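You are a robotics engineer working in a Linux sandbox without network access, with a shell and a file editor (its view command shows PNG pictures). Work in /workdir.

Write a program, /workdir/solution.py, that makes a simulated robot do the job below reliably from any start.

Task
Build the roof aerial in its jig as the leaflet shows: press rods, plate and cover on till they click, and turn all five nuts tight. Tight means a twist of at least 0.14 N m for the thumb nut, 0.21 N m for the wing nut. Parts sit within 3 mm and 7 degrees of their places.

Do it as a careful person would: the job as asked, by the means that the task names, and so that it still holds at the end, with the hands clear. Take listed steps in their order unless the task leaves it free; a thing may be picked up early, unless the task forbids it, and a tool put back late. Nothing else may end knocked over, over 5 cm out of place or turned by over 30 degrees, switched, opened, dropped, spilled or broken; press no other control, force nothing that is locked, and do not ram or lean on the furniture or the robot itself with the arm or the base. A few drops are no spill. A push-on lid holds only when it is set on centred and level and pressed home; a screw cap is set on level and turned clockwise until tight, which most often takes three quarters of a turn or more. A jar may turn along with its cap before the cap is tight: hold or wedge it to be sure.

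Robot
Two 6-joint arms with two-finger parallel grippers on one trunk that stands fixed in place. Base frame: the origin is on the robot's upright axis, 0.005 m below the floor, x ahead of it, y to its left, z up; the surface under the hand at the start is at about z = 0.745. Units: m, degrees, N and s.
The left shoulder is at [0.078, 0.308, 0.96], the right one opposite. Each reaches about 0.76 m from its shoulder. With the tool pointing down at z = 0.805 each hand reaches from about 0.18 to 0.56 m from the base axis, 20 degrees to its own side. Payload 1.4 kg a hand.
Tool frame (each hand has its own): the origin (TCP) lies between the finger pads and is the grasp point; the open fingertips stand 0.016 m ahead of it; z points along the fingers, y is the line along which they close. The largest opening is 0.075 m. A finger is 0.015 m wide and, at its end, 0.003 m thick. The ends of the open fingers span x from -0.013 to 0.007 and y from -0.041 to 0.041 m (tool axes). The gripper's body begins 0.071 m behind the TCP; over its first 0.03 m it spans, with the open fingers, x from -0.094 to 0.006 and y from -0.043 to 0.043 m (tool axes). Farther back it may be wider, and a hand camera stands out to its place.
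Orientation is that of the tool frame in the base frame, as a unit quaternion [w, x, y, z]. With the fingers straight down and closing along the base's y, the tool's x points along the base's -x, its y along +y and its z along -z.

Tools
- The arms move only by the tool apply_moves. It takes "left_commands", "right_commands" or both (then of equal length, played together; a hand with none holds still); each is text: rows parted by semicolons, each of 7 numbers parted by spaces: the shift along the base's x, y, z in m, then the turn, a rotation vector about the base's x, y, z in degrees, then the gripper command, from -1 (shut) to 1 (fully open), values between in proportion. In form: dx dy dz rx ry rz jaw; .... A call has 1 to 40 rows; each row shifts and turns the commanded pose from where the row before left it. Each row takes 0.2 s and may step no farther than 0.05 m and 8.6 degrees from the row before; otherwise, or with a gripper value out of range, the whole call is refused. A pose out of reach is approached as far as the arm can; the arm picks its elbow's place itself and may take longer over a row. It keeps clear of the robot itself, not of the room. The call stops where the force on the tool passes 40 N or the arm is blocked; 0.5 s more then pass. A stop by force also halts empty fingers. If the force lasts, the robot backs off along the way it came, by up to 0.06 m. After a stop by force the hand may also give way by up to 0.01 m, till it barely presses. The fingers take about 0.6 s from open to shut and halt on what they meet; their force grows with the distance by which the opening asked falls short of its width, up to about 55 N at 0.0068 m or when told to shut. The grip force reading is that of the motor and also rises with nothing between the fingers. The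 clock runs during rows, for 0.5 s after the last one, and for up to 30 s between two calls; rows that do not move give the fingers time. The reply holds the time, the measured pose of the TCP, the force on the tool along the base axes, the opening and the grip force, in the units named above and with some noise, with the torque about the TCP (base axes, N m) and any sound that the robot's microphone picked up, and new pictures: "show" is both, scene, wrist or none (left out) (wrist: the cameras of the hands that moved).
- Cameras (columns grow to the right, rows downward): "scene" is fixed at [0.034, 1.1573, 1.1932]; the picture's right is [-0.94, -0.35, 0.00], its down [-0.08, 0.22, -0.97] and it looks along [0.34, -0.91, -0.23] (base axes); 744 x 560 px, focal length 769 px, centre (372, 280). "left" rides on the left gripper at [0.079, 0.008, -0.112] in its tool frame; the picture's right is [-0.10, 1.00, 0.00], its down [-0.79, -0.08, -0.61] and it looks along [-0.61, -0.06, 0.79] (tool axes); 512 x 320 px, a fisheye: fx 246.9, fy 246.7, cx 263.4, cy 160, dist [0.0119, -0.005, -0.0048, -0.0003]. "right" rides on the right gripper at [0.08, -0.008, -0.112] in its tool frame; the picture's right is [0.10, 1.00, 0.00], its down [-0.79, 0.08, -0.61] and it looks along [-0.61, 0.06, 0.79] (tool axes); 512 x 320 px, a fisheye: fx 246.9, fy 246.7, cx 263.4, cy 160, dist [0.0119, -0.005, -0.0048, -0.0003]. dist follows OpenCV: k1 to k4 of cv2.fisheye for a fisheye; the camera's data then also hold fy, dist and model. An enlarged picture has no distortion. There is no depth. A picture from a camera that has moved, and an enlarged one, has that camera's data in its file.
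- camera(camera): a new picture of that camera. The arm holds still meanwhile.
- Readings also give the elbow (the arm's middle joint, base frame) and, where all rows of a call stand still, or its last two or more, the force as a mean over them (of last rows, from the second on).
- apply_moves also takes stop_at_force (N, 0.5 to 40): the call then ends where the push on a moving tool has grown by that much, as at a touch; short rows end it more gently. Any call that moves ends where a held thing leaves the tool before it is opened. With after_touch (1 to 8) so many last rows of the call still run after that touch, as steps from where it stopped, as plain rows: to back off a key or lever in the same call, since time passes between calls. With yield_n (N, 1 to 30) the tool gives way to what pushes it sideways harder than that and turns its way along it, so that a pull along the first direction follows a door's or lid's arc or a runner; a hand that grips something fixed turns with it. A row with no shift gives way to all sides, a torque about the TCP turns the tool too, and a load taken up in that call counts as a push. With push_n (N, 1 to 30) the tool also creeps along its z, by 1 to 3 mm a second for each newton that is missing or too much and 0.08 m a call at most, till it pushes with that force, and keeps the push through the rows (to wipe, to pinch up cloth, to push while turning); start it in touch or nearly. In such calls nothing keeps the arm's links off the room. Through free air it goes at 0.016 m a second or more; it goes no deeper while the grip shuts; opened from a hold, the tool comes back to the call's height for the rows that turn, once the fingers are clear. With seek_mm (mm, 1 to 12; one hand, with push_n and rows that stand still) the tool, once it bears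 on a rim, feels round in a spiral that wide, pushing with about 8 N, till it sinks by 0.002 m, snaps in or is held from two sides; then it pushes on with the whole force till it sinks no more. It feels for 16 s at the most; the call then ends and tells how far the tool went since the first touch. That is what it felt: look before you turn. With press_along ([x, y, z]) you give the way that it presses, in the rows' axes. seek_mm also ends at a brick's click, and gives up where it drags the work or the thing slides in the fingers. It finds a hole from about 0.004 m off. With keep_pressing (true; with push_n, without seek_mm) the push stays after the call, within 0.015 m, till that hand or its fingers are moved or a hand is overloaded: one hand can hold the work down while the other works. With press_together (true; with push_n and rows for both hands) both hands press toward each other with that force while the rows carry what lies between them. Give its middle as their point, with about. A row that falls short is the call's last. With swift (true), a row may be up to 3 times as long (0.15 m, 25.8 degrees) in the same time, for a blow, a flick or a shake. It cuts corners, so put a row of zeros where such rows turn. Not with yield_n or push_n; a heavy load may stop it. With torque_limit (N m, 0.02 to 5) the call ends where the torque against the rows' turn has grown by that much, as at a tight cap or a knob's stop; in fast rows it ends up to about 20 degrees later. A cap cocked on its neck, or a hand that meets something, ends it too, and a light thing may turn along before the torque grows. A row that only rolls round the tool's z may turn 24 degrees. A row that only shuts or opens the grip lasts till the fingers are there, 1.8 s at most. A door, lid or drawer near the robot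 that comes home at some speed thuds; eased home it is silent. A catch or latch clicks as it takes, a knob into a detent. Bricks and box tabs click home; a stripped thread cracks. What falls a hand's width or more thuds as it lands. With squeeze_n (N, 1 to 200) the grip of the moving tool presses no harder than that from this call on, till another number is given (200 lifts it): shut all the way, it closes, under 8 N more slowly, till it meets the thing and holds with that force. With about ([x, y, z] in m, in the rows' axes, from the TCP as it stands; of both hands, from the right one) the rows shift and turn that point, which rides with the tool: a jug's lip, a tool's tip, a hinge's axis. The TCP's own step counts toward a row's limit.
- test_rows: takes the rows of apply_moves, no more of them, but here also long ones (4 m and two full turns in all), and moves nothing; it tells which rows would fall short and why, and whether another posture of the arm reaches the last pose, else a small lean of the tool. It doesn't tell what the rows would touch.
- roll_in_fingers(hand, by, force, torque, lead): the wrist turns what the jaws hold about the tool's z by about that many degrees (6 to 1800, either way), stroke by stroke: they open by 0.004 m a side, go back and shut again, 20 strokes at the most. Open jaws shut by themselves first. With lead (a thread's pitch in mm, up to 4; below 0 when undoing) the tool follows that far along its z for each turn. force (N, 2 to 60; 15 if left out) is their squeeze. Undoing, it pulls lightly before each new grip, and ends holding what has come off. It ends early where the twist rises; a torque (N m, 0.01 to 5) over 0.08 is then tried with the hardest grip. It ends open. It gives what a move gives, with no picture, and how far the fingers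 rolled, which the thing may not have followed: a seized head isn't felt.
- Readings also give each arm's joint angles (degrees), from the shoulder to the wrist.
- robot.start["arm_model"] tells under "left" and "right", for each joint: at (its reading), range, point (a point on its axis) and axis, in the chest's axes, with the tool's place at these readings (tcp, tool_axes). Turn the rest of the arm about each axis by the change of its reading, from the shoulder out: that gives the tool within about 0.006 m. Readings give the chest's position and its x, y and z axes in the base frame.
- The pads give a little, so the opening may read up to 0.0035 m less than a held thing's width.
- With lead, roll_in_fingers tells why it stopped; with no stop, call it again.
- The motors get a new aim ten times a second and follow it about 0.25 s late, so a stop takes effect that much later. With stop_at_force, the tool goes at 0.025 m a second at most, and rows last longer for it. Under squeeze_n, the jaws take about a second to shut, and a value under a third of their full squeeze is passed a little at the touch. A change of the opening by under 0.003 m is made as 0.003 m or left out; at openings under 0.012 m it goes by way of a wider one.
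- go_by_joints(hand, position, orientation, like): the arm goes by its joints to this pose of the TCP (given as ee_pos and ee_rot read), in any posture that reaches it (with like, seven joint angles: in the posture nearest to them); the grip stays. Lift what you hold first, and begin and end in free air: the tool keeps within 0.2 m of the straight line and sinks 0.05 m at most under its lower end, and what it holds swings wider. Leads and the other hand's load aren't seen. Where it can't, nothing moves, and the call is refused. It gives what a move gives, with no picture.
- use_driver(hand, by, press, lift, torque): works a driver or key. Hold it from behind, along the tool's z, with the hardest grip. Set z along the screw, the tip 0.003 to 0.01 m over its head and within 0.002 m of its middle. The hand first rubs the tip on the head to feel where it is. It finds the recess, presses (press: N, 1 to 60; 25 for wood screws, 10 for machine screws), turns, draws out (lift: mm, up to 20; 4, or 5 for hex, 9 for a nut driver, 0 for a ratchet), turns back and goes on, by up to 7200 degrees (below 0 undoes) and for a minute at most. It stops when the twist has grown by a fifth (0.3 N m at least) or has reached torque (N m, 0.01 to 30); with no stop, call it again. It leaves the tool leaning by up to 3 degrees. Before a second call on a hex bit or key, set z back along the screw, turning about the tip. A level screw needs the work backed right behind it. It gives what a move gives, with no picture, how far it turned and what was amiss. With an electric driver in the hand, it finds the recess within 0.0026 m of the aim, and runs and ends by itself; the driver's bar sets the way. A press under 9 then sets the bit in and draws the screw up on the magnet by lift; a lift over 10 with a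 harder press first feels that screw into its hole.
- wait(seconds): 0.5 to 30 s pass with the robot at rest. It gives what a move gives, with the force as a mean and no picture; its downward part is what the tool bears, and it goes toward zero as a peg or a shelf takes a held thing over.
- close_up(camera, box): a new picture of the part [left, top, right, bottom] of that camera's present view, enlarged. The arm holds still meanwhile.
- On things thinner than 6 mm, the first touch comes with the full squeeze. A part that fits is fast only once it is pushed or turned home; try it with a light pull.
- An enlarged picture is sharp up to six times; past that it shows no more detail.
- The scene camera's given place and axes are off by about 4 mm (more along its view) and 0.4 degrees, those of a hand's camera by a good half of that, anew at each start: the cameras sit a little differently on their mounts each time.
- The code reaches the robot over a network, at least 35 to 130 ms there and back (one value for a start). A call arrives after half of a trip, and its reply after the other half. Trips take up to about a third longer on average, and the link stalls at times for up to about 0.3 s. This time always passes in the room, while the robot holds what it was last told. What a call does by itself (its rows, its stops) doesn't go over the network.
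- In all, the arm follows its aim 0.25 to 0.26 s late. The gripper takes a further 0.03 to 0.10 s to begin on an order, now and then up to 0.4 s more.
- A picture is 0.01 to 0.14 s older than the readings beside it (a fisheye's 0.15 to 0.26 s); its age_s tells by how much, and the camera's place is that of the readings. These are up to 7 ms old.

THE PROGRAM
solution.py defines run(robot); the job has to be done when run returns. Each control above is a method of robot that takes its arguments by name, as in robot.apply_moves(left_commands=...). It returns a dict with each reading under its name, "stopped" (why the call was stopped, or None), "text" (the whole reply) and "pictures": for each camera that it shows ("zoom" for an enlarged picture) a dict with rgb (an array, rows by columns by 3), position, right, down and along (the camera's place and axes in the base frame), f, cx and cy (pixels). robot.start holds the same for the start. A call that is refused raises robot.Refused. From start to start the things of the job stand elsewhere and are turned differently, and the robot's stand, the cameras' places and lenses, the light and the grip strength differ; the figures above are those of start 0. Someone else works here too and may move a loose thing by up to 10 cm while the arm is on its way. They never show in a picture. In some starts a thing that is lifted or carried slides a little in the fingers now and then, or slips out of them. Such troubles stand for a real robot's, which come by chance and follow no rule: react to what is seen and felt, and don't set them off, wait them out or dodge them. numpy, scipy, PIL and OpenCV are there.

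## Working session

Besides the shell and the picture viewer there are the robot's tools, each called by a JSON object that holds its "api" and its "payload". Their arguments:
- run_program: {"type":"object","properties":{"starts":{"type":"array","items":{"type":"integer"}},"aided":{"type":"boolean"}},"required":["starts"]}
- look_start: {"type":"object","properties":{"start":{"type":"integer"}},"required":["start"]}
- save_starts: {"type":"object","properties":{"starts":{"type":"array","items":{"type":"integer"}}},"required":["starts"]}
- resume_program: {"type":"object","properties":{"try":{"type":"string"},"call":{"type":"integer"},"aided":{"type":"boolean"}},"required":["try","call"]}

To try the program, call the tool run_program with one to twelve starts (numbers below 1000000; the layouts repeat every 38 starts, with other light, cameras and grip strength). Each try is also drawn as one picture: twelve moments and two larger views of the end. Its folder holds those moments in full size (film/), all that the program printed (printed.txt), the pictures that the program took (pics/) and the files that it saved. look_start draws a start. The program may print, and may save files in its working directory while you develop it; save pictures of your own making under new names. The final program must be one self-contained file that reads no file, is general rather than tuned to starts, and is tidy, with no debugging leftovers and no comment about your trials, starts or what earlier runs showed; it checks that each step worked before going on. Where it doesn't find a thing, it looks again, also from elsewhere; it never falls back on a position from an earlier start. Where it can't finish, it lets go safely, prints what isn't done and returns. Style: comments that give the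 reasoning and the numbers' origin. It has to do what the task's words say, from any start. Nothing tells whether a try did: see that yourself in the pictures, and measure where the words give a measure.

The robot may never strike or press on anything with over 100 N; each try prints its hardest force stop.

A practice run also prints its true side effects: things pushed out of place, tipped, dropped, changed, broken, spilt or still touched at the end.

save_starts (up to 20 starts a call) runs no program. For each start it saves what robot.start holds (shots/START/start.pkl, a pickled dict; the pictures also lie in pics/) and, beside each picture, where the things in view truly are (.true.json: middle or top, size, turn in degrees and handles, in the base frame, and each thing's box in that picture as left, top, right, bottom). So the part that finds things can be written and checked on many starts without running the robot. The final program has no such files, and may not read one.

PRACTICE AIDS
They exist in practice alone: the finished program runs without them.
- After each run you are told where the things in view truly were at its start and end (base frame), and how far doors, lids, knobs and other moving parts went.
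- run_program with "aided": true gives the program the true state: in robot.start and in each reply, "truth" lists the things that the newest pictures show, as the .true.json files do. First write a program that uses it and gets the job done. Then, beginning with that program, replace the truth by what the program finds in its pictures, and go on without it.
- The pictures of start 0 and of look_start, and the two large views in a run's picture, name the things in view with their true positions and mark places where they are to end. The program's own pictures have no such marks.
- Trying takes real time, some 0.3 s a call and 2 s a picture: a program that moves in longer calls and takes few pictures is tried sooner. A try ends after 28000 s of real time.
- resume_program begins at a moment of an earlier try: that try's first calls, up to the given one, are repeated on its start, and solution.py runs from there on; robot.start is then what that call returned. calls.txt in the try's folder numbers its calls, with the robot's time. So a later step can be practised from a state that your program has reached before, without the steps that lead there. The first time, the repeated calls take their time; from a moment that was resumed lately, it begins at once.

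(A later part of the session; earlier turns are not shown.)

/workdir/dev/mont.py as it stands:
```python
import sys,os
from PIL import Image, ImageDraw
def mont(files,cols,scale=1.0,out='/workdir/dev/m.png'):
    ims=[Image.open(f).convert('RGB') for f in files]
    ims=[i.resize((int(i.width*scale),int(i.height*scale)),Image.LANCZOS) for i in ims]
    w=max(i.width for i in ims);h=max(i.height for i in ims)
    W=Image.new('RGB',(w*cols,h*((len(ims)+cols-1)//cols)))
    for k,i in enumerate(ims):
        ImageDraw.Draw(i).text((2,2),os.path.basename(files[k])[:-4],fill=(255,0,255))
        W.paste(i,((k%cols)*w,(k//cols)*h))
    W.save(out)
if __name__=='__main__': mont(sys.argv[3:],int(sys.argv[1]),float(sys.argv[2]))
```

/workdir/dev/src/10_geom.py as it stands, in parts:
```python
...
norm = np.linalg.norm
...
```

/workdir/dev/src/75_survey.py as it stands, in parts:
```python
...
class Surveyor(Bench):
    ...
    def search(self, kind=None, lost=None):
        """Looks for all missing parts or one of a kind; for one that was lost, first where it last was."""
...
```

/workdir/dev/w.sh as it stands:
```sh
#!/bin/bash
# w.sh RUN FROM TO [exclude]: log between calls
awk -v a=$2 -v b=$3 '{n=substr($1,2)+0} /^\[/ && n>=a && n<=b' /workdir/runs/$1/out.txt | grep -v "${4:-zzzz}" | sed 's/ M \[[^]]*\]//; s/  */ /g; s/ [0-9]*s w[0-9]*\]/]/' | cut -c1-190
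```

View /workdir/dev/m.png

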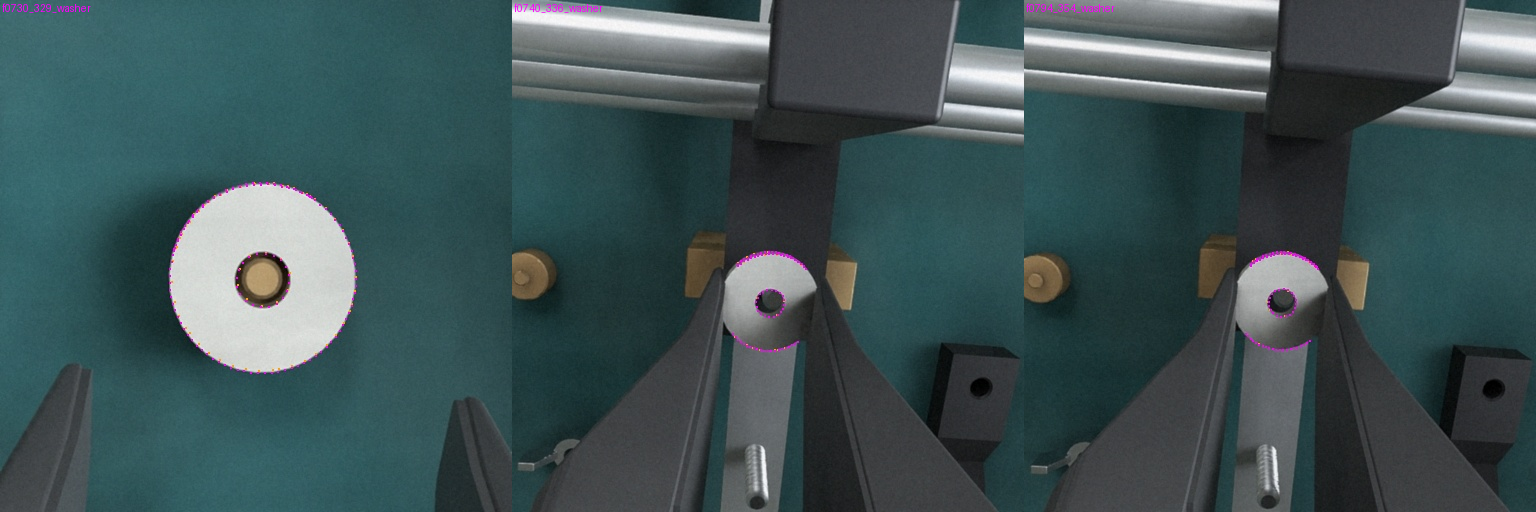

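```bash
cd /workdir/dev && sed -n 1,50p src/25_parts.py; ./w.sh 053_start92 1004 1150 "swing\|settle\|jig sc\|reflector sc\|dipole sc\|plate sc\|held sc\|saddle sc\|strap sc" | cut -c1-120 | head -60
```

```text
# ----------------------------------------------------------------------------
# The kit. Sizes are measured from close pictures of the parts. A part's origin
# is the middle of its underside. The world's axes are the jig's: x across the
# boom and away from the robot, y along it to the left, z up from the mat.
# ----------------------------------------------------------------------------

SIDES = (-1, 1)
BOOM_TOP = 46
ROD_HOLES = [279.6 - 38 * k for k in range(7)]
PLATE_HOLE = -4.1
SHORT_STUD = -142.1
LONG_STUDS = (-194.1, -262.1)
MAT = np.array([175, 468])  # the mat reaches at least this far from the jig's middle
TEAL = np.array([0.48, 0.04])  # its chroma in white light
OFF_MAT = 0.25  # half the way from that to grey

# The leaflet's steps. seat is the part's place, entry how far above that it first
# meets a stud, a rail or the boom, and finish what makes it fast.
Step = namedtuple("Step", "kind seat entry finish")


def step(kind, x, y, height, yaw, entry, finish=None):
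    return Step(kind, shift(x, y, BOOM_TOP + height) @ turn(Z * yaw), entry, finish)


STEPS = [
    *(step(size + " rod", 0, y, -12, 90, 12, "press")
      for size, y in zip(["short"] * 2 + ["medium"] * 3 + ["long"] * 2, ROD_HOLES)),
    step("plate", 0, PLATE_HOLE, -12, 90, 12, "press"),
    step("dipole", 0, PLATE_HOLE - 23.5, 5, -90, 17),
    step("balun", 0, PLATE_HOLE, 8, 90, 14),
    *(step("thumb nut", x, PLATE_HOLE, 11, 0, 11, "screw") for x in (21, -21)),
    step("cover", 0, PLATE_HOLE, 5, 90, 5.4, "press"),
    step("reflector", 0, SHORT_STUD + 22.2, -11.5, -90, 19),
    step("washer", 0, SHORT_STUD, 4, 0, 15),
    step("wing nut", 0, SHORT_STUD, 8, 0, 11, "screw"),
    step("saddle", 0, np.mean(LONG_STUDS), 0, 90, 28),
    step("strap", 0, np.mean(LONG_STUDS), 14, 90, 14),
    *(step("wing nut", 0, y, 17, 0, 11, "screw") for y in LONG_STUDS),
]


def over_mat(points, margin=0):
    return (abs(points[..., :2] - [86, 5]) < np.array([264, 477]) + margin).all(-1)


def stud(x, y, bottom, top, radius):
    return [tube((x, y, bottom), (x, y, top - 1), radius, weight=0.5),
            tube((x, y, top - 1), (x, y, top), radius, radius - 0.8, weight=0.7)]

[1004] DONE wing nut [0.5 4.8 0.1]
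[1004] STEP 19 wing nut
[1004] plan wing nut 1.27 right final [-132.6 -188.8 0. ] -> [ 0. -262.1 71. ] up 0 0 w 13.4 tip [0. 0. 2.5] lean 0 0
[1006] fit 450 r wing nut sc 0.62 len 194 d [0.9 0. 0.5] [-0.1 0. -0.1] sur None
[1006] blob 451 [-133. -189.] 0 None [('wing nut', 0.62, 194, 70, 0)]
[1006] blob 452 [-133. -189.] 1 None [('wing nut', 0.67, 193, 67, 0)]
[1006] blob 453 [-133. -189.] 2 None [('wing nut', 0.59, 193, 67, 0)]
[1006] fit 454 r wing nut sc 0.62 len 194 d [0.9 0. 0.5] [-0.1 0. -0.1] sur None
[1009] gap 12.2 13.4 50.1
[1009] lift [0. 0. 3.] [ 0. 0. 41.]
[1013] fit 456 r jig sc 0.75 len 154 d [ 0.3 -0.8 -0.9] [ 0.1 -0. 0.1] sur 1.75
[1013] fit 457 r strap sc 0.81 len 178 d [ 0.5 -0.6 -0.2] [-0.1 0.3 -0.4] sur 2.27
[1013] fit 458 r saddle sc 0.78 len 145 d [-0.1 -0. -0.1] [0.2 0.1 0.2] sur 0.95
[1015] fit 460 r jig sc 0.78 len 133 d [ 0.8 0.3 -0.2] [ 0. -0. 0.] sur 1.16
[1015] fit 461 r strap sc 0.8 len 150 d [0.6 0.1 0.3] [-0.1 0.2 -0.1] sur 2.19
[1015] fit 462 r saddle sc 0.78 len 128 d [ 0.2 0.2 -0. ] [ 0. -0.2 0.1] sur 1.3
[1015] seen [-0.1 -0.9 15.9 -0.1 0.3 -0.1] F [3.1, 0.2, 2.0] gap 12.2
[1021] sink 6 [ 1.7 -0.3 14.6 -0.1 -0.4 0. ] F [0.1, 0.9, 6.6] gap 12.2
[1024] fit 464 r jig sc 0.76 len 140 d [ 0. -0.4 -0.5] [ 0.1 -0. 0. ] sur 1.07
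[1024] fit 465 r strap sc 0.8 len 161 d [ 0. -0.4 0.1] [-0. 0.2 -0.2] sur 1.41
[1024] fit 466 r saddle sc 0.79 len 134 d [-0.1 -0.1 -0.1] [0.2 0.1 0.2] sur 0.89
[1024] seen [-0.1 0.4 15.7 -0.1 0.1 0. ] F [-1.5, 0.0, 1.0] gap 12.2
[1030] sink 6 [ 0.1 0.5 14.5 0. -0. -0.1] F [-0.3, -0.7, 6.2] gap 12.2
[1033] fit 468 r jig sc 0.77 len 137 d [-0. 0.2 -0.3] [ 0.1 -0. 0. ] sur 0.74
[1033] fit 469 r strap sc 0.79 len 138 d [-0.1 0. 0.1] [-0.1 0.1 -0.1] sur 0.79
[1033] fit 470 r saddle sc 0.78 len 95 d [0. 0.1 0. ] [ 0. -0. 0.] sur 0.43
[1033] seen [ 1.6 0.7 15.4 -0. -0.3 -0.1] F [0.3, -0.3, 0.4] gap 12.2
[1039] sink 6 [ 0.5 -0. 14.2 0.1 -0.3 -0.1] F [0.2, 0.2, 6.6] gap 12.2
[1042] fit 472 r jig sc 0.76 len 137 d [ 0. -0.2 -0.4] [ 0. -0. 0.] sur 0.71
[1042] fit 473 r strap sc 0.8 len 134 d [ 0. -0.2 -0. ] [-0.1 0.1 -0.1] sur 0.79
[1042] fit 474 r saddle sc 0.79 len 110 d [ 0. -0. -0.] [ 0.1 -0. 0.1] sur 0.52
[1042] seen [ 1.7 -0.1 15.8 -0.3 -0.2 -0.1] F [-0.5, 0.8, 0.3] gap 12.2
[1048] sink 6 [ 2. -0.4 14.5 -0.2 -0.2 0.1] F [0.3, 1.4, 6.7] gap 12.2
[1051] fit 476 r jig sc 0.76 len 139 d [ 0.2 -1.5 -0.6] [ 0. -0. -0.] sur 2.51
[1051] fit 477 r strap sc 0.8 len 160 d [ 0.3 -1.1 -0.1] [ 0.1 0.2 -0.3] sur 3.44
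[1051] fit 478 r saddle sc 0.79 len 140 d [-0. -0.3 -0.1] [0.2 0.1 0. ] sur 1.45
[1051] seen [-1.3 0.4 15.6 -0.1 0. 0.1] F [-0.6, 1.3, 1.3] gap 12.2
[1057] sink 6 [-0.3 0.5 14.5 0. -0.1 0. ] F [-0.1, -0.4, 7.2] gap 12.2
[1060] fit 480 r jig sc 0.77 len 132 d [ 0.3 0.9 -0.2] [ 0.1 -0. 0.1] sur 1.62
[1060] fit 481 r strap sc 0.81 len 144 d [0.3 0.5 0.2] [-0.1 0.1 -0. ] sur 1.8
[1060] fit 482 r saddle sc 0.78 len 118 d [-0.1 0.3 0.1] [0. 0.1 0.2] sur 1.3
[1060] seen [-0.9 -1.5 15.1 -0.2 0.1 -0.1] F [1.7, 0.8, -0.3] gap 12.2
[1066] sink 6 [ 0.1 -1.4 14.3 -0.2 -0.1 -0.1] F [0.2, 0.3, 6.4] gap 12.2
[1069] fit 484 r jig sc 0.77 len 133 d [ 0.2 0.4 -0.4] [0.1 0. 0.1] sur 1.24
[1069] fit 485 r strap sc 0.8 len 145 d [0.3 0.1 0.1] [-0.1 0.1 -0. ] sur 1.06
[1069] fit 486 r saddle sc 0.78 len 123 d [-0.1 0.2 0. ] [0. 0.1 0.3] sur 1.17
[1069] seen [-2. -1.2 14.8 -0.2 0.4 -0.1] F [1.4, 0.2, 1.5] gap 12.2
[1075] sink 6 [ 2.2 -0.1 14.3 -0.3 -0.4 0. ] F [1.0, -0.7, 6.4] gap 12.2
[1078] fit 488 r jig sc 0.75 len 136 d [-0.4 -0.5 -0.7] [0. 0. 0.] sur 1.34
[1078] fit 489 r strap sc 0.8 len 144 d [-0.1 -0.4 -0.3] [-0.1 0.1 -0.1] sur 1.65
[1078] fit 490 r saddle sc 0.79 len 122 d [-0.1 -0. -0.1] [0.1 0.1 0. ] sur 0.58
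[1078] seen [ 0.3 -0.7 14.7 -0.3 -0.3 -0.1] F [-1.3, -0.3, 2.5] gap 12.2
[1084] sink 6 [ 0.7 -0.5 13.9 -0.1 -0.6 -0.2] F [1.5, 0.0, 6.3] gap 12.2
[1087] fit 492 r jig sc 0.76 len 138 d [ 0.4 -0.2 -0.5] [0. 0. 0.] sur 0.99
[1087] fit 493 r strap sc 0.8 len 157 d [ 0.4 -0.2 -0.1] [-0. 0.2 -0.1] sur 1.58
[1087] fit 494 r saddle sc 0.78 len 127 d [ 0. -0. -0.] [0. 0. 0.1] sur 0.41
[1087] seen [-0.9 -0.2 14.8 -0.1 0.3 0.2] F [-4.1, -0.5, 0.2] gap 12.2
[1093] sink 6 [ 2.4 -0.5 13.8 0.1 -0.4 0.2] F [1.2, 0.0, 7.4] gap 12.2
[1096] fit 496 r jig sc 0.77 len 133 d [ 0.2 0.5 -0.4] [0.1 0. 0.1] sur 1.16
[1096] fit 497 r strap sc 0.81 len 149 d [0.3 0.2 0. ] [-0.1 0.1 -0. ] sur 1.25
```

```bash
cd /workdir/dev; ./w.sh 053_start92 1096 1175 "swing\|settle\|jig sc\|reflector sc\|dipole sc\|plate sc\|saddle sc\|strap sc" | cut -c1-120 | head -40; ./w.sh 053_start92 1009 1025 | grep held;  R=/workdir/runs/053_start92; python mont.py 3 1 $R/f1006_454* $R/f1011* $R/f1024_467*
```

```text
[1096] fit 496 r jig sc 0.77 len 133 d [ 0.2 0.5 -0.4] [0.1 0. 0.1] sur 1.16
[1096] fit 497 r strap sc 0.81 len 149 d [0.3 0.2 0. ] [-0.1 0.1 -0. ] sur 1.25
[1096] fit 498 r saddle sc 0.79 len 118 d [-0.1 0.2 0. ] [0. 0.1 0.2] sur 0.93
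[1096] fit 499 r wing nut held sc 0.7 len 133 d [-0.2 0.5 -0.6] [-0.4 -0.2 0. ] sur 0.92
[1096] seen [-1.3 -0.5 14.5 -0. 0.1 -0.2] F [1.0, 0.4, 2.4] gap 12.2
[1102] sink 6 [ 0.3 0.9 13.7 -0.3 -0.2 0.2] F [0.8, 0.8, 6.8] gap 12.2
[1105] fit 500 r jig sc 0.76 len 138 d [-0. -0.3 -0.5] [0. 0. 0.] sur 0.89
[1105] fit 501 r strap sc 0.81 len 162 d [ 0.1 -0.3 -0.1] [-0. 0.1 -0.1] sur 1.18
[1105] fit 502 r saddle sc 0.78 len 127 d [-0.1 -0. -0. ] [0.1 0.1 0.2] sur 0.7
[1105] fit 503 r wing nut held sc 0.73 len 134 d [-0.2 0.3 -0.4] [-0.8 0.4 -0.2] sur 1.31
[1105] seen [-0.9 1. 14.6 0.1 0.1 0.1] F [2.1, 0.3, 0.4] gap 12.2
[1111] sink 6 [-0.4 -0.9 13.7 0.1 -0. -0.1] F [-1.1, 1.2, 8.0] gap 12.2
[1114] fit 504 r jig sc 0.75 len 135 d [ 0.2 0.2 -0.4] [0.1 0. 0. ] sur 0.9
[1114] fit 505 r strap sc 0.81 len 137 d [ 0.2 0. -0.1] [-0. 0.1 0.1] sur 0.76
[1114] fit 506 r saddle sc 0.78 len 115 d [ 0.1 0.1 -0. ] [-0. -0.2 -0. ] sur 0.88
[1114] fit 507 r wing nut held sc 0.72 len 133 d [-0.2 0.5 -0.6] [-0.6 0.1 0. ] sur 1.07
[1114] seen [ 0.8 -1.6 14.4 -0.2 0.1 -0.1] F [2.0, -0.3, 1.0] gap 12.2
[1120] sink 6 [ 1.1 -1.7 9.2 -0.3 0.2 -0.2] F [2.6, 0.0, 6.2] gap 12.2
[1121] sink 4 [ 0.7 -1.7 8.3 -0.3 0.2 -0.2] F [0.1, 0.0, 5.0] gap 12.2
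[1122] lift [0. 0. 3.] [ 0. 0. 41.]
[1124] fit 508 r jig sc 0.78 len 122 d [ 0.4 0.2 -0.1] [ 0. -0. 0.] sur 0.63
[1124] fit 509 r strap sc 0.81 len 197 d [ 0.4 0.1 -0.1] [-0.1 0. -0. ] sur 0.97
[1124] fit 510 r saddle sc 0.78 len 82 d [ 0.1 0.1 -0. ] [-0. -0. -0.1] sur 0.65
[1124] fit 511 r wing nut sc 0.73 len 193 d [-0. -0.4 1.4] [-0.4 -0.3 -0. ] sur 0.71
[1124] end [ 0.5 -2.1 9.4 -0.6 -0.1 -0.3]
[1124] MISHAP it sits askew
[1124] plan wing nut 1.4 right final [ 0.5 -264.2 72.4] -> [ 0. -262.1 71. ] up 1 0 w 32.6 tip [ 0. 0.7 10.1] lean 10 10
[1126] fit 512 r wing nut sc 0.69 len 174 d [-1.9 0.4 -2.1] [ 0.6 -0.7 -0.1] sur 2.56
[1134] gap 32.0 32.6 50.2
[1134] lift [-12.7 12.7 3. ] [-12.7 12.7 41. ]
[1137] fit 513 r wing nut held sc 0.67 len 133 d [-0.8 -0.4 1.1] [ 0.5 -2. -0.4] sur 1.52
[1139] fit 514 r jig sc 0.73 len 142 d [-0.2 0.1 0. ] [-0. 0. 0.] sur 0.47
[1139] fit 515 r strap sc 0.79 len 297 d [-0.2 0.6 -0.7] [-0.1 -0.7 0.2] sur 2.41
[1139] fit 516 r saddle sc 0.81 len 169 d [ 0. -0. -0.] [ 0. 0.1 -0.1] sur 0.44
[1139] fit 517 r wing nut held sc 0.73 len 133 d [-0.4 -0.1 0.5] [ 0.2 -0.2 -0.1] sur 0.64
[1141] fit 518 r jig sc 0.75 len 132 d [ 0.7 -0.3 0.6] [-0.1 -0. 0. ] sur 1.3
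[1141] fit 519 r strap sc 0.76 len 249 d [ 0.6 0.4 -0. ] [ 0. -0.6 0.1] sur 2.23
[1141] fit 520 r saddle sc 0.81 len 170 d [ 0.1 -0.1 0.1] [-0. 0.1 -0.1] sur 0.8
[1141] fit 521 r wing nut held sc 0.72 len 133 d [-0.2 -0. 0.4] [ 0.3 -0.3 -0. ] sur 0.6
[1141] seen [-1.2 -0.9 12.2 0.1 0.2 -0.1] F [2.1, 0.0, 1.3] gap 32.0
[1011] fit 455 r wing nut held sc 0.68 len 131 d [ 0.7 -0.3 -2. ] [ 0.6 0.2 -0.1] sur 1.69
[1013] fit 459 r wing nut held sc 0.7 len 132 d [-0.4 0.6 -1. ] [0.3 0.8 0.1] sur 1.57
[1015] fit 463 r wing nut held sc 0.71 len 133 d [-0.3 0.5 -0.8] [-0.3 0.7 0.1] sur 1.42
[1024] fit 467 r wing nut held sc 0.7 len 132 d [-0.2 0.5 -0.7] [-0.5 0.2 0.2] sur 1.09
```

View /workdir/dev/m.png

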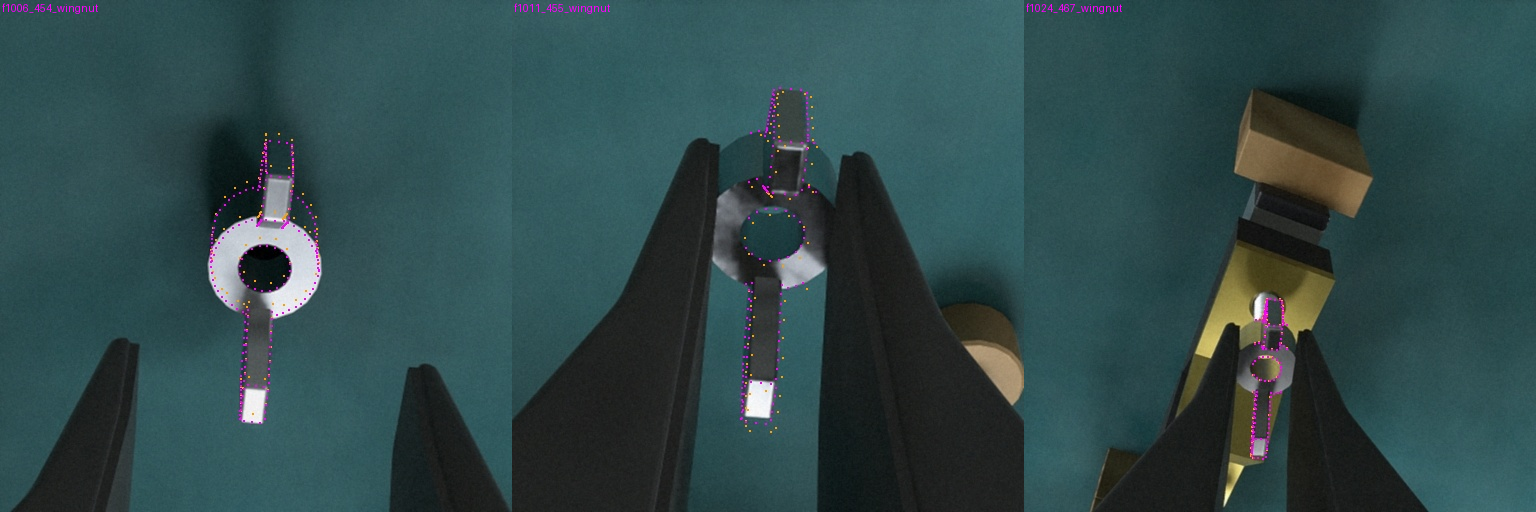

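```bash
cd /workdir/dev && cat > t77.py <<'E'
import glob,re,sys,collections
import numpy as np
E={'thumb nut':11,'wing nut':11,'washer':15}
H=collections.Counter()
for f in sorted(sum((glob.glob('/workdir/runs/%s*/out.txt'%r) for r in sys.argv[1:]),[])):
    kind=None; seq=[]; first=False
    def flush():
        global seq
        if kind in E and seq:
            H[kind,len(seq)]+=1
            if len(seq)>1: print(f.split('/')[3],kind,' '.join('%.1f'%(s[2]-E[kind]) for s in seq),'| end xy',seq[-1][:2])
        seq=[]
    for l in open(f):
        m=re.search(r'STEP \d+ (.*)',l)
        if m: flush(); kind=m[1].strip()
        if '   gap ' in l: flush()
        if ' seen ' in l: first=True
        m=re.search(r' sink \S+ \[(.*?)\]',l)
        if m and first: seq.append([float(x) for x in m[1].split()]); first=False
    flush()
print(sorted(H.items()))
E
python t77.py 047 048 049 05
```

```text
047_start43 thumb nut 1.4 -5.7 | end xy [-0.7, 1.7]
047_start43 wing nut 2.0 1.9 -2.5 | end xy [-0.7, -0.0]
047_start47 thumb nut -1.4 -5.7 | end xy [0.1, -0.3]
047_start47 wing nut 1.4 -3.2 | end xy [0.2, -0.4]
047_start54 thumb nut 0.0 -5.7 | end xy [0.6, 0.3]
047_start54 washer -0.5 -6.2 | end xy [0.4, -0.2]
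047_start57 washer 0.2 -5.6 | end xy [-0.9, -0.4]
047_start57 wing nut 1.2 1.5 -3.8 | end xy [-0.7, -0.7]
050_start40 washer -0.4 -0.9 -5.5 | end xy [-0.3, -0.4]
050_start40 wing nut 1.7 -3.0 | end xy [-0.6, -0.2]
050_start40 wing nut 1.1 1.4 1.4 1.8 1.7 2.0 2.2 -2.6 | end xy [-0.5, -0.7]
050_start41 thumb nut 0.3 -4.3 | end xy [-0.5, -0.4]
050_start48 wing nut 0.6 1.3 1.2 1.2 -3.3 | end xy [-0.4, 0.6]
050_start48 wing nut 0.1 -0.3 0.2 0.3 -4.1 | end xy [-1.8, 0.1]
050_start48 wing nut 1.6 1.7 -3.5 | end xy [-1.1, -0.2]
050_start49 thumb nut -0.4 0.4 -5.7 | end xy [-1.4, 0.2]
050_start49 washer -1.3 -7.8 | end xy [-0.2, -1.2]
050_start49 wing nut 0.9 -3.7 | end xy [-0.2, 0.3]
050_start49 wing nut 1.3 1.4 -3.4 | end xy [-0.1, 0.8]
050_start50 wing nut 1.2 1.2 -3.3 | end xy [-0.4, -0.4]
050_start50 wing nut 1.3 -3.6 | end xy [-0.1, -0.3]
050_start55 thumb nut 0.1 0.3 -4.9 | end xy [-1.4, 0.8]
050_start56 thumb nut 0.3 -0.5 -5.8 | end xy [-1.8, 0.8]
050_start56 wing nut 1.0 0.9 -3.3 | end xy [0.1, 0.3]
050_start56 wing nut 0.7 0.8 0.7 0.9 1.1 0.7 1.0 -3.2 | end xy [-1.1, -0.5]
053_start38 wing nut 1.2 1.8 1.0 1.3 1.5 -3.6 | end xy [-0.4, -1.2]
053_start39 thumb nut -0.1 -5.9 | end xy [-0.7, 1.8]
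053_start45 wing nut -0.8 -4.1 | end xy [0.2, -0.3]
053_start45 wing nut 0.6 -3.8 | end xy [-0.1, -0.4]
053_start46 thumb nut -0.5 -0.8 -1.0 -0.8 -0.6 -5.7 | end xy [-0.6, -1.4]
053_start46 thumb nut -0.1 -5.7 | end xy [-0.3, 0.2]
053_start46 wing nut 1.0 -3.3 | end xy [-0.1, -0.2]
053_start51 thumb nut 1.0 -4.9 | end xy [-1.0, -0.8]
053_start51 wing nut 0.9 -4.1 | end xy [-0.5, -0.4]
053_start51 wing nut 1.2 1.3 1.2 1.2 1.3 -3.5 | end xy [-0.7, -1.3]
053_start51 wing nut 1.3 1.7 1.3 1.7 1.7 -3.0 | end xy [-0.5, -1.8]
053_start52 wing nut 1.2 1.6 -3.0 | end xy [-0.5, -0.1]
053_start80 thumb nut 0.9 -4.6 | end xy [-0.6, 0.2]
053_start80 thumb nut 0.5 -6.0 | end xy [-0.9, -0.8]
053_start81 thumb nut 0.5 -0.9 -5.5 | end xy [-0.7, -0.4]
053_start81 wing nut 0.5 0.9 -3.7 | end xy [-0.6, -0.2]
053_start81 wing nut 1.2 -3.3 | end xy [-1.1, -0.4]
053_start86 wing nut 1.7 -3.0 | end xy [0.1, -0.7]
053_start92 thumb nut -0.4 -0.8 -5.7 | end xy [-1.5, 0.1]
053_start92 washer -5.8 -7.2 -6.6 -6.0 -1.7 -7.2 -1.8 -1.9 -1.7 -4.3 -5.8 -2.2 | end xy [0.2, 1.0]
053_start92 wing nut 0.8 -3.8 | end xy [0.6, -0.2]
053_start92 wing nut 3.6 3.5 3.2 3.5 3.5 3.3 3.3 2.9 2.8 2.7 2.7 -1.8 | end xy [1.1, -1.7]
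053_start92 wing nut 1.3 1.1 -3.3 | end xy [-1.2, 0.1]
[(('thumb nut', 1), 30), (('thumb nut', 2), 9), (('thumb nut', 3), 5), (('thumb nut', 6), 1), (('washer', 1), 18), (('washer', 2), 3), (('washer', 3), 1), (('washer', 12), 1), (('wing nut', 1), 35), (('wing nut', 2), 11), (('wing nut', 3), 9), (('wing nut', 5), 2), (('wing nut', 6), 3), (('wing nut', 8), 2), (('wing nut', 12), 1)]
```

```bash
cd /workdir/dev && cat > t78.py <<'E'
import glob,re,sys,collections
import numpy as np
np.set_printoptions(precision=2,suppress=True)
D=collections.defaultdict(list)
for f in sorted(sum((glob.glob('/workdir/runs/%s*/out.txt'%r) for r in sys.argv[1:]),[])):
    k=None; last=None; n=0
    for l in open(f):
        m=re.search(r'STEP (\d+) (.*)',l)
        if m: k=(max(int(m[1]),6),m[2].strip()[-9:] if int(m[1])>6 else 'rod'); last=None; n=0
        m=re.search(r'swing (\w)',l)
        if m: side=m[1]
        n+=' seen ' in l
        m=re.search(r' sink \S+ \[(.*?)\]',l)
        if m: last=[float(x) for x in m[1].split()]
        m=re.search(r' end \[(.*?)\]',l)
        if m and last: D[k+(side,)].append(last[:3]+[float(x) for x in m[1].split()][:3]+[n]); last=None
for k in sorted(D):
    v=np.array(D[k]); print(k,len(v),'held',v[:,:3].mean(0),v[:,:2].std(0),'free',v[:,3:6].mean(0),'n %.1f'%v[:,6].mean())
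E
python t78.py 046 047 048 049 05
```

```text
(6, 'rod', 'l') 177 held [-0.42  0.03  1.54] [0.49 0.38] free [-0.46 -0.24  1.85] n 1.2
(6, 'rod', 'r') 2 held [-0.05  0.05  1.8 ] [0.45 0.05] free [-0.2 -0.1  1.6] n 1.5
(7, 'plate', 'l') 11 held [0.03 0.05 0.95] [0.58 0.63] free [ 0.52 -0.18  0.29] n 1.3
(7, 'plate', 'r') 14 held [ 0.04 -0.31  1.24] [0.37 0.35] free [ 0.41 -0.28  0.38] n 1.0
(8, 'dipole', 'r') 25 held [-0.32 -0.05  0.1 ] [0.74 0.56] free [-0.25 -0.02 -0.86] n 1.2
(9, 'balun', 'l') 22 held [-0.27  0.26  0.63] [0.52 0.48] free [-0.14  0.33  0.42] n 1.2
(9, 'balun', 'r') 3 held [0.53 0.17 1.83] [0.19 0.42] free [ 0.4  -0.3   1.07] n 1.0
(10, 'thumb nut', 'l') 11 held [-0.65  0.35  5.54] [0.63 0.51] free [-0.35  0.18  5.83] n 1.5
(10, 'thumb nut', 'r') 14 held [-0.41 -0.35  5.59] [0.54 0.56] free [-0.2  -0.19  5.79] n 1.7
(11, 'thumb nut', 'l') 12 held [-0.66  0.67  5.43] [0.51 0.59] free [-0.5   0.36  5.98] n 1.5
(11, 'thumb nut', 'r') 12 held [-0.58 -0.32  5.43] [0.56 0.41] free [-0.29 -0.12  5.94] n 1.3
(12, 'cover', 'l') 10 held [-0.15  0.32  1.74] [0.42 0.52] free [-0.44  0.06  1.95] n 2.1
(12, 'cover', 'r') 14 held [-0.24 -0.29  1.65] [0.36 0.51] free [-0.17 -0.12  1.69] n 2.1
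(13, 'reflector', 'r') 24 held [-0.09 -0.95  1.54] [0.27 0.41] free [-0.11 -0.78  0.82] n 1.2
(14, 'washer', 'l') 1 held [ 0.  -0.4  1.9] [0. 0.] free [0.6 0.1 0.6] n 1.0
(14, 'washer', 'r') 23 held [-0.12 -0.37  1.83] [0.53 0.41] free [-0.3  -0.07  0.4 ] n 1.7
(15, 'wing nut', 'r') 24 held [-0.32 -0.2   7.59] [0.31 0.36] free [-0.35  0.05  7.13] n 1.6
(16, 'saddle', 'r') 23 held [-0.4  -0.17  0.73] [0.4  0.59] free [-0.29 -0.18  0.35] n 1.4
(17, 'strap', 'r') 23 held [-0.56 -0.28  0.89] [0.39 0.46] free [-0.45 -0.18  0.62] n 1.1
(18, 'wing nut', 'l') 1 held [-0.8 -0.2  6. ] [0. 0.] free [-0.4 -0.1  6. ] n 1.0
(18, 'wing nut', 'r') 22 held [-0.41 -0.25  7.22] [0.48 0.4 ] free [-0.45 -0.16  7.33] n 2.0
(19, 'wing nut', 'r') 22 held [-0.35 -0.44  7.47] [0.53 0.58] free [-0.24 -0.47  7.32] n 3.5
```

```bash
cd /workdir/dev && ./w.sh 053_start81 630 650 "swing\|settle" | cut -c1-120 | head -30; cat src/87_screw*
```

```text
[631] twist 150.0 149.97 [-1.5 -0.6 -1.8] [-1.0, -1.9, 1.6] Mz 0.08 19.6
[633] stroke right -340 150 22.4 40.0
[635] fit 281 r jig sc 0.32 len 20 d [ 1.9 -0. -1.3] [ 0. -0.1 0. ] sur None
[635] fit 282 r plate sc 0.63 len 243 d [-0.7 -0.6 1. ] [-0.5 -0.5 -0.4] sur 2.42
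[635] fit 283 r balun sc 0.66 len 205 d [-0.3 -0.1 -0.3] [-0.1 -0.1 -0. ] sur 2.07
[635] fit 284 r thumb nut sc 0.74 len 169 d [ 0.4 -0.7 0.3] [ 0.2 0. -1.4] sur 0.96
[635] nut [ 0. -0.2 4.2 0.1 -0.2 119.4]
[637] down [ 0.9 -0.5 0.5] [-2.0, -0.5, 0.2]
[639] twist 150.0 149.67 [-3. 0.2 -1.1] [1.0, 0.1, 1.6] Mz -0.01 19.6
[641] stroke right -340 150 22.4 40.0
[643] fit 285 r jig sc 0.47 len 32 d [0.4 2.9 2.6] [0.1 0. 0. ] sur 3.19
[643] fit 286 r plate sc 0.4 len 260 d [-0.8 -1. 0.5] [-0.4 -0.2 -0.6] sur None
[643] fit 287 r balun sc 0.35 len 201 d [-1.1 0. -1.7] [ 0.5 -0.7 -0.1] sur None
[643] fit 288 r thumb nut sc 0.75 len 165 d [-1.6 -4.5 -2.1] [-0.1 0.1 -0.8] sur 9.72
[643] nut [ -0.6 -6.1 3. 0.1 0.1 -31.2]
[645] down [0.5 1.7 0.5] [-3.4, -0.9, -0.1]
[647] twist 150.0 149.15 [-2. 6.2 -0.2] [-0.6, 0.9, 2.4] Mz 0.04 19.6
[649] DONE thumb nut [6.2 2.6 0.1]
[649] STEP 11 thumb nut
[649] plan thumb nut 1.38 right final [-135. -109.1 0. ] -> [-21. -4.1 65. ] up 0 0 w 22.34 tip [-0.3 -0.5 8.5] lean 10 

# ----------------------------------------------------------------------------
# Turning the nuts
# ----------------------------------------------------------------------------

# A stroke begins with the nut at yaw, and depth is how far the fingers then reach below its top.
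Stroke = namedtuple("Stroke", "arm grip yaw length depth")
FINGER_ROOM = 9  # how much wider than a nut the fingers open
TIGHT = {"thumb nut": 0.14, "wing nut": 0.21}  # N m, from the task
LEAD = 0.9 / 360  # mm for a degree; the threads are M5 and M6
MOST_TURNS = 12  # nearly twice what a thread is long
ANY_YAW = [0.3, 0.3, 1, 0.3, 0.3, 36]  # a spread that takes in every turn of a wing nut


class Screwer(Builder):
    def round_about(self, thing, seat):
        """What stands near a nut. The fingertips pass over what is low, or rest on it, as on the balun's core."""
        cloud = self.cloud(but=thing)
        return cloud[(norm(cloud - seat[:3, 3], axis=1) < 200) & (cloud[:, 2] > seat[2, 3] + 13)]

    def strokes(self, thing, seat):
        """All clockwise turns of a nut on its seat that the arms have room for."""
        cloud, yaws = self.round_about(thing, seat), np.arange(0, -360, -10)
        for arm, grip in itertools.product(self.arms, thing.kind.twists):
            poses = np.array([seat @ turn(Z * yaw) @ grip.T for yaw in yaws])
            depth = thing.shape.corners[:, 2].max() - at(grip.T, FINGER.corners)[:, 2].min()
            costs = self.reach_cost(arm, poses) + self.reach_cost(arm, shift(0, 0, depth + 16) @ poses)
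            free = [np.isfinite(cost) and self.clearance(T, grip.width + FINGER_ROOM, cloud) > 2
                    and self.elbow_room(arm, T, cloud) > 0 for cost, T in zip(costs, poses)]
            for k in np.flatnonzero(free):
                yield Stroke(arm, grip, yaws[k], 10 * (np.argmin(np.roll(free, -k)) - 1), depth)

    def askew(self, thing, stroke):
        """How far the fingers would be turned from the nut's wings, as a share of what they bear.

        The blades are wide enough for wing tips 16 degrees askew; closing on the hub, they square the wings up.
        """
        turned = wrap(stroke.yaw - bearing(thing.pose()[:3, 0]), 360 / thing.kind.order)
        return abs(turned) / (16 if stroke.grip.width > 30 else 24)

    def best_stroke(self, thing, strokes):
        """The stroke that turns farthest from how the nut stands."""
        def merit(stroke):
            askew = self.askew(thing, stroke)
            return (stroke.length - 25 * askew ** 2 - 1000 * (askew > 0.8 or stroke.length < 20)
                    - 0.5 * angle(stroke.grip.T[:3, 2], -Z) - 50 * stroke.grip.cost)

        return max(strokes, key=merit)

    def take_nut(self, thing, seat, strokes):
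        """Grips the nut on its stud for the best of the strokes, and returns that."""
        def tool(height):
            P = thing.pose()
            return shift(*P[:2, 3], max(P[2, 3], seat[2, 3]) + height) @ turn(Z * stroke.yaw) @ stroke.grip.T

        for attempt in range(5):
            stroke = self.best_stroke(thing, strokes)
            arm = stroke.arm
            DEV.say("stroke", arm.side, stroke.yaw, stroke.length, stroke.grip.width, angle(stroke.grip.T[:3, 2], -Z))  #dev
            arm.opening = stroke.grip.width + FINGER_ROOM
            self.travel(arm, tool(stroke.depth + 9))
            if not self.sight_seat(arm, thing, seat) and not attempt:
                self.confirm(arm, thing, seat)
            elif self.askew(thing, stroke) < 1.1:
                break
        DEV.rel("nut", thing, seat)  #dev
        arm.settle(tool(stroke.depth + 6), 2.5, 6, tries=2)
        arm.glide(tool(0), pace=6, touching=True)
        arm.settle(tool(0), 3, 2, tries=3, touching=True)
        DEV.say("    down", at(arm.pose(), Z * 16) - at(tool(0), Z * 16), arm.reply[arm.side + "_wrist_force"])  #dev
        arm.jaws(0)
        if not arm.grips(stroke.grip):
            self.leave_nut(arm, thing, stroke)
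            thing.place.loosen(ANY_YAW)
            raise Mishap("the fingers missed the nut")
        return stroke

    def twist(self, arm, thing, angles, **options):
        """Turns the hand about the nut's axis; returns how far it got and the torque that it then bears."""
        T, axis = arm.pose(), thing.pose()[:3, 3]
        # The aerial weighs under 3 N and lies loose in the jig, so the hand keeps it down.
        arm.bear_down([shift(0, 0, -a * LEAD) @ turn_about(axis, Z * -a) @ T for a in angles],
                      [2] * len(angles), at(inv(T), axis), **options)
        turned = (-rotvec(arm.pose() @ inv(T))[2] + 20) % 360 - 20
        thing.place.reset(thing.place.estimate() @ turn(Z * -turned) @ shift(0, 0, -turned * LEAD), about(0, 0))
        force, torque = arm.reply[arm.side + "_wrist_force"], arm.reply[arm.side + "_ft_torque"]
        torque = (torque + np.cross(arm.pose()[:3, 3] - axis, force) / 1000)[2]
        DEV.say("    twist", angles[-1], turned, at(arm.pose() @ inv(T), axis) - axis, force, "Mz", torque, arm.gap)  #dev
        return turned, torque

    def leave_nut(self, arm, thing, stroke):
        arm.jaws(stroke.grip.width + FINGER_ROOM)
        arm.glide(shift(0, 0, stroke.depth + 13) @ arm.pose(), touching=True)
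        thing.place.loosen([0, 0, 0.5, 0.1, 0.1, 8])

    def tighten(self, arm, thing, room, enough):
        """Turns on in small steps, within room degrees; tells whether the torque stayed above enough."""
        torques = [0]
        while room > 0 and len(torques) < 16:
            turned, torque = self.twist(arm, thing, [8])
            room -= turned
            torques.append(torque)
            if min(torques[-2:]) > enough or torque > 1.35 * enough:
                return True
        return False

    def screw(self, thing, seat):
        """Runs a nut down its stud, and tightens it."""
        tight = TIGHT[thing.kind.name]
        strokes = list(self.strokes(thing, seat))
        if not strokes:
            raise GiveUp("no hand has room to turn the " + thing.kind.name)
        # The stud tells where the nut is; the pictures then need only tell how high, and how it is turned.
        P = thing.pose()
        thing.place.reset(shift(*seat[:2, 3], P[2, 3]) @ turn(Z * bearing(P[:3, 0])), [0.4, 0.4, 1.5, 0.5, 0.5, 3])
        thing.threaded = True
        idle = [0.06]  # the torques read while it runs freely: the joints' friction
        total = stalls = 0
        while total < MOST_TURNS * 360 and len(idle) < 100:
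            stroke = self.take_nut(thing, seat, strokes)
            arm = stroke.arm
            turned, torque = self.twist(arm, thing, eased(stroke.length // 24 + 2) * stroke.length,
                                        swift=True, torque_limit=tight)
            total += turned
            idle.append(torque)
            # Half as much again as is asked for, since a reading scatters by 0.04 N m.
            enough = max(np.median(idle), 0.06) + 1.5 * tight
            done = ((turned < stroke.length - 8 or torque > enough - tight / 2)
                    and self.tighten(arm, thing, stroke.length + 8 - turned, enough))
            self.leave_nut(arm, thing, stroke)
            if DEV.fast and len(idle) > (3 if thing.kind.order > 2 else 2): return  #dev
            if "crack" in self.heard:
                raise GiveUp("a thread has stripped")
            if done:
                self.sight_seat(arm, thing, seat)
                DEV.rel("tight", thing, seat)  #dev
                # A finger that meets something raises the torque too, so a nut that looks high is tried again.
                stalls += 1
                if self.misfit(thing, seat)[1] < 2 or stalls > 2:
                    return
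        raise Mishap("the nut doesn't get tight")
```

```bash
cd /workdir/dev && cat > t79.py <<'E'
import glob,re,sys,collections
import numpy as np
np.set_printoptions(precision=2,suppress=True)
D=[]
for f in sorted(sum((glob.glob('/workdir/runs/%s*/out.txt'%r) for r in sys.argv[1:]),[])):
    for l in open(f):
        m=re.search(r'fit +\d+ +[lr] +(.*?) +sc +([\d.]+) +len +(\d+) +d +\[(.*?)\]',l)
        if m and m[1]=='jig': D.append((float(m[2]),int(m[3]),np.linalg.norm([float(x) for x in m[4].split()])))
D=np.array(D)
for l0,l1 in((8,20),(20,40),(40,60),(60,100),(100,200),(200,9999)):
    print(l0,l1,end=': ')
    for s0,s1 in((0,.4),(.4,.45),(.45,.5),(.5,.55),(.55,.6),(.6,.65),(.65,1)):
        v=D[(D[:,1]>=l0)&(D[:,1]<l1)&(D[:,0]>=s0)&(D[:,0]<s1),2]
        print('%.2f n%d %s'%(s0,len(v),'%.1f/%.1f'%tuple(np.percentile(v,[50,90])) if len(v) else ''),end=' | ')
    print()
E
python t79.py 046 047 048 049 05
```

```text
8 20: 0.00 n1 0.0/0.0 | 0.40 n1 0.8/0.8 | 0.45 n0  | 0.50 n2 1.2/1.9 | 0.55 n4 1.1/1.2 | 0.60 n13 0.5/1.3 | 0.65 n22 0.5/1.3 | 
20 40: 0.00 n5 1.0/1.8 | 0.40 n0  | 0.45 n2 2.6/3.6 | 0.50 n3 1.3/1.8 | 0.55 n4 0.8/1.8 | 0.60 n18 0.6/1.5 | 0.65 n122 0.5/1.6 | 
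40 60: 0.00 n3 1.5/1.9 | 0.40 n3 1.7/1.9 | 0.45 n0  | 0.50 n4 1.7/4.1 | 0.55 n7 0.6/2.4 | 0.60 n10 1.1/1.6 | 0.65 n191 0.7/1.6 | 
60 100: 0.00 n2 1.3/1.6 | 0.40 n2 0.5/0.6 | 0.45 n4 1.4/2.0 | 0.50 n3 2.8/4.1 | 0.55 n2 1.5/1.6 | 0.60 n15 1.0/1.5 | 0.65 n693 0.7/1.7 | 
100 200: 0.00 n0  | 0.40 n0  | 0.45 n0  | 0.50 n0  | 0.55 n0  | 0.60 n10 0.8/1.2 | 0.65 n765 0.9/1.9 | 
200 9999: 0.00 n1 0.4/0.4 | 0.40 n0  | 0.45 n0  | 0.50 n0  | 0.55 n0  | 0.60 n2 4.0/6.1 | 0.65 n993 1.0/2.3 | 
```

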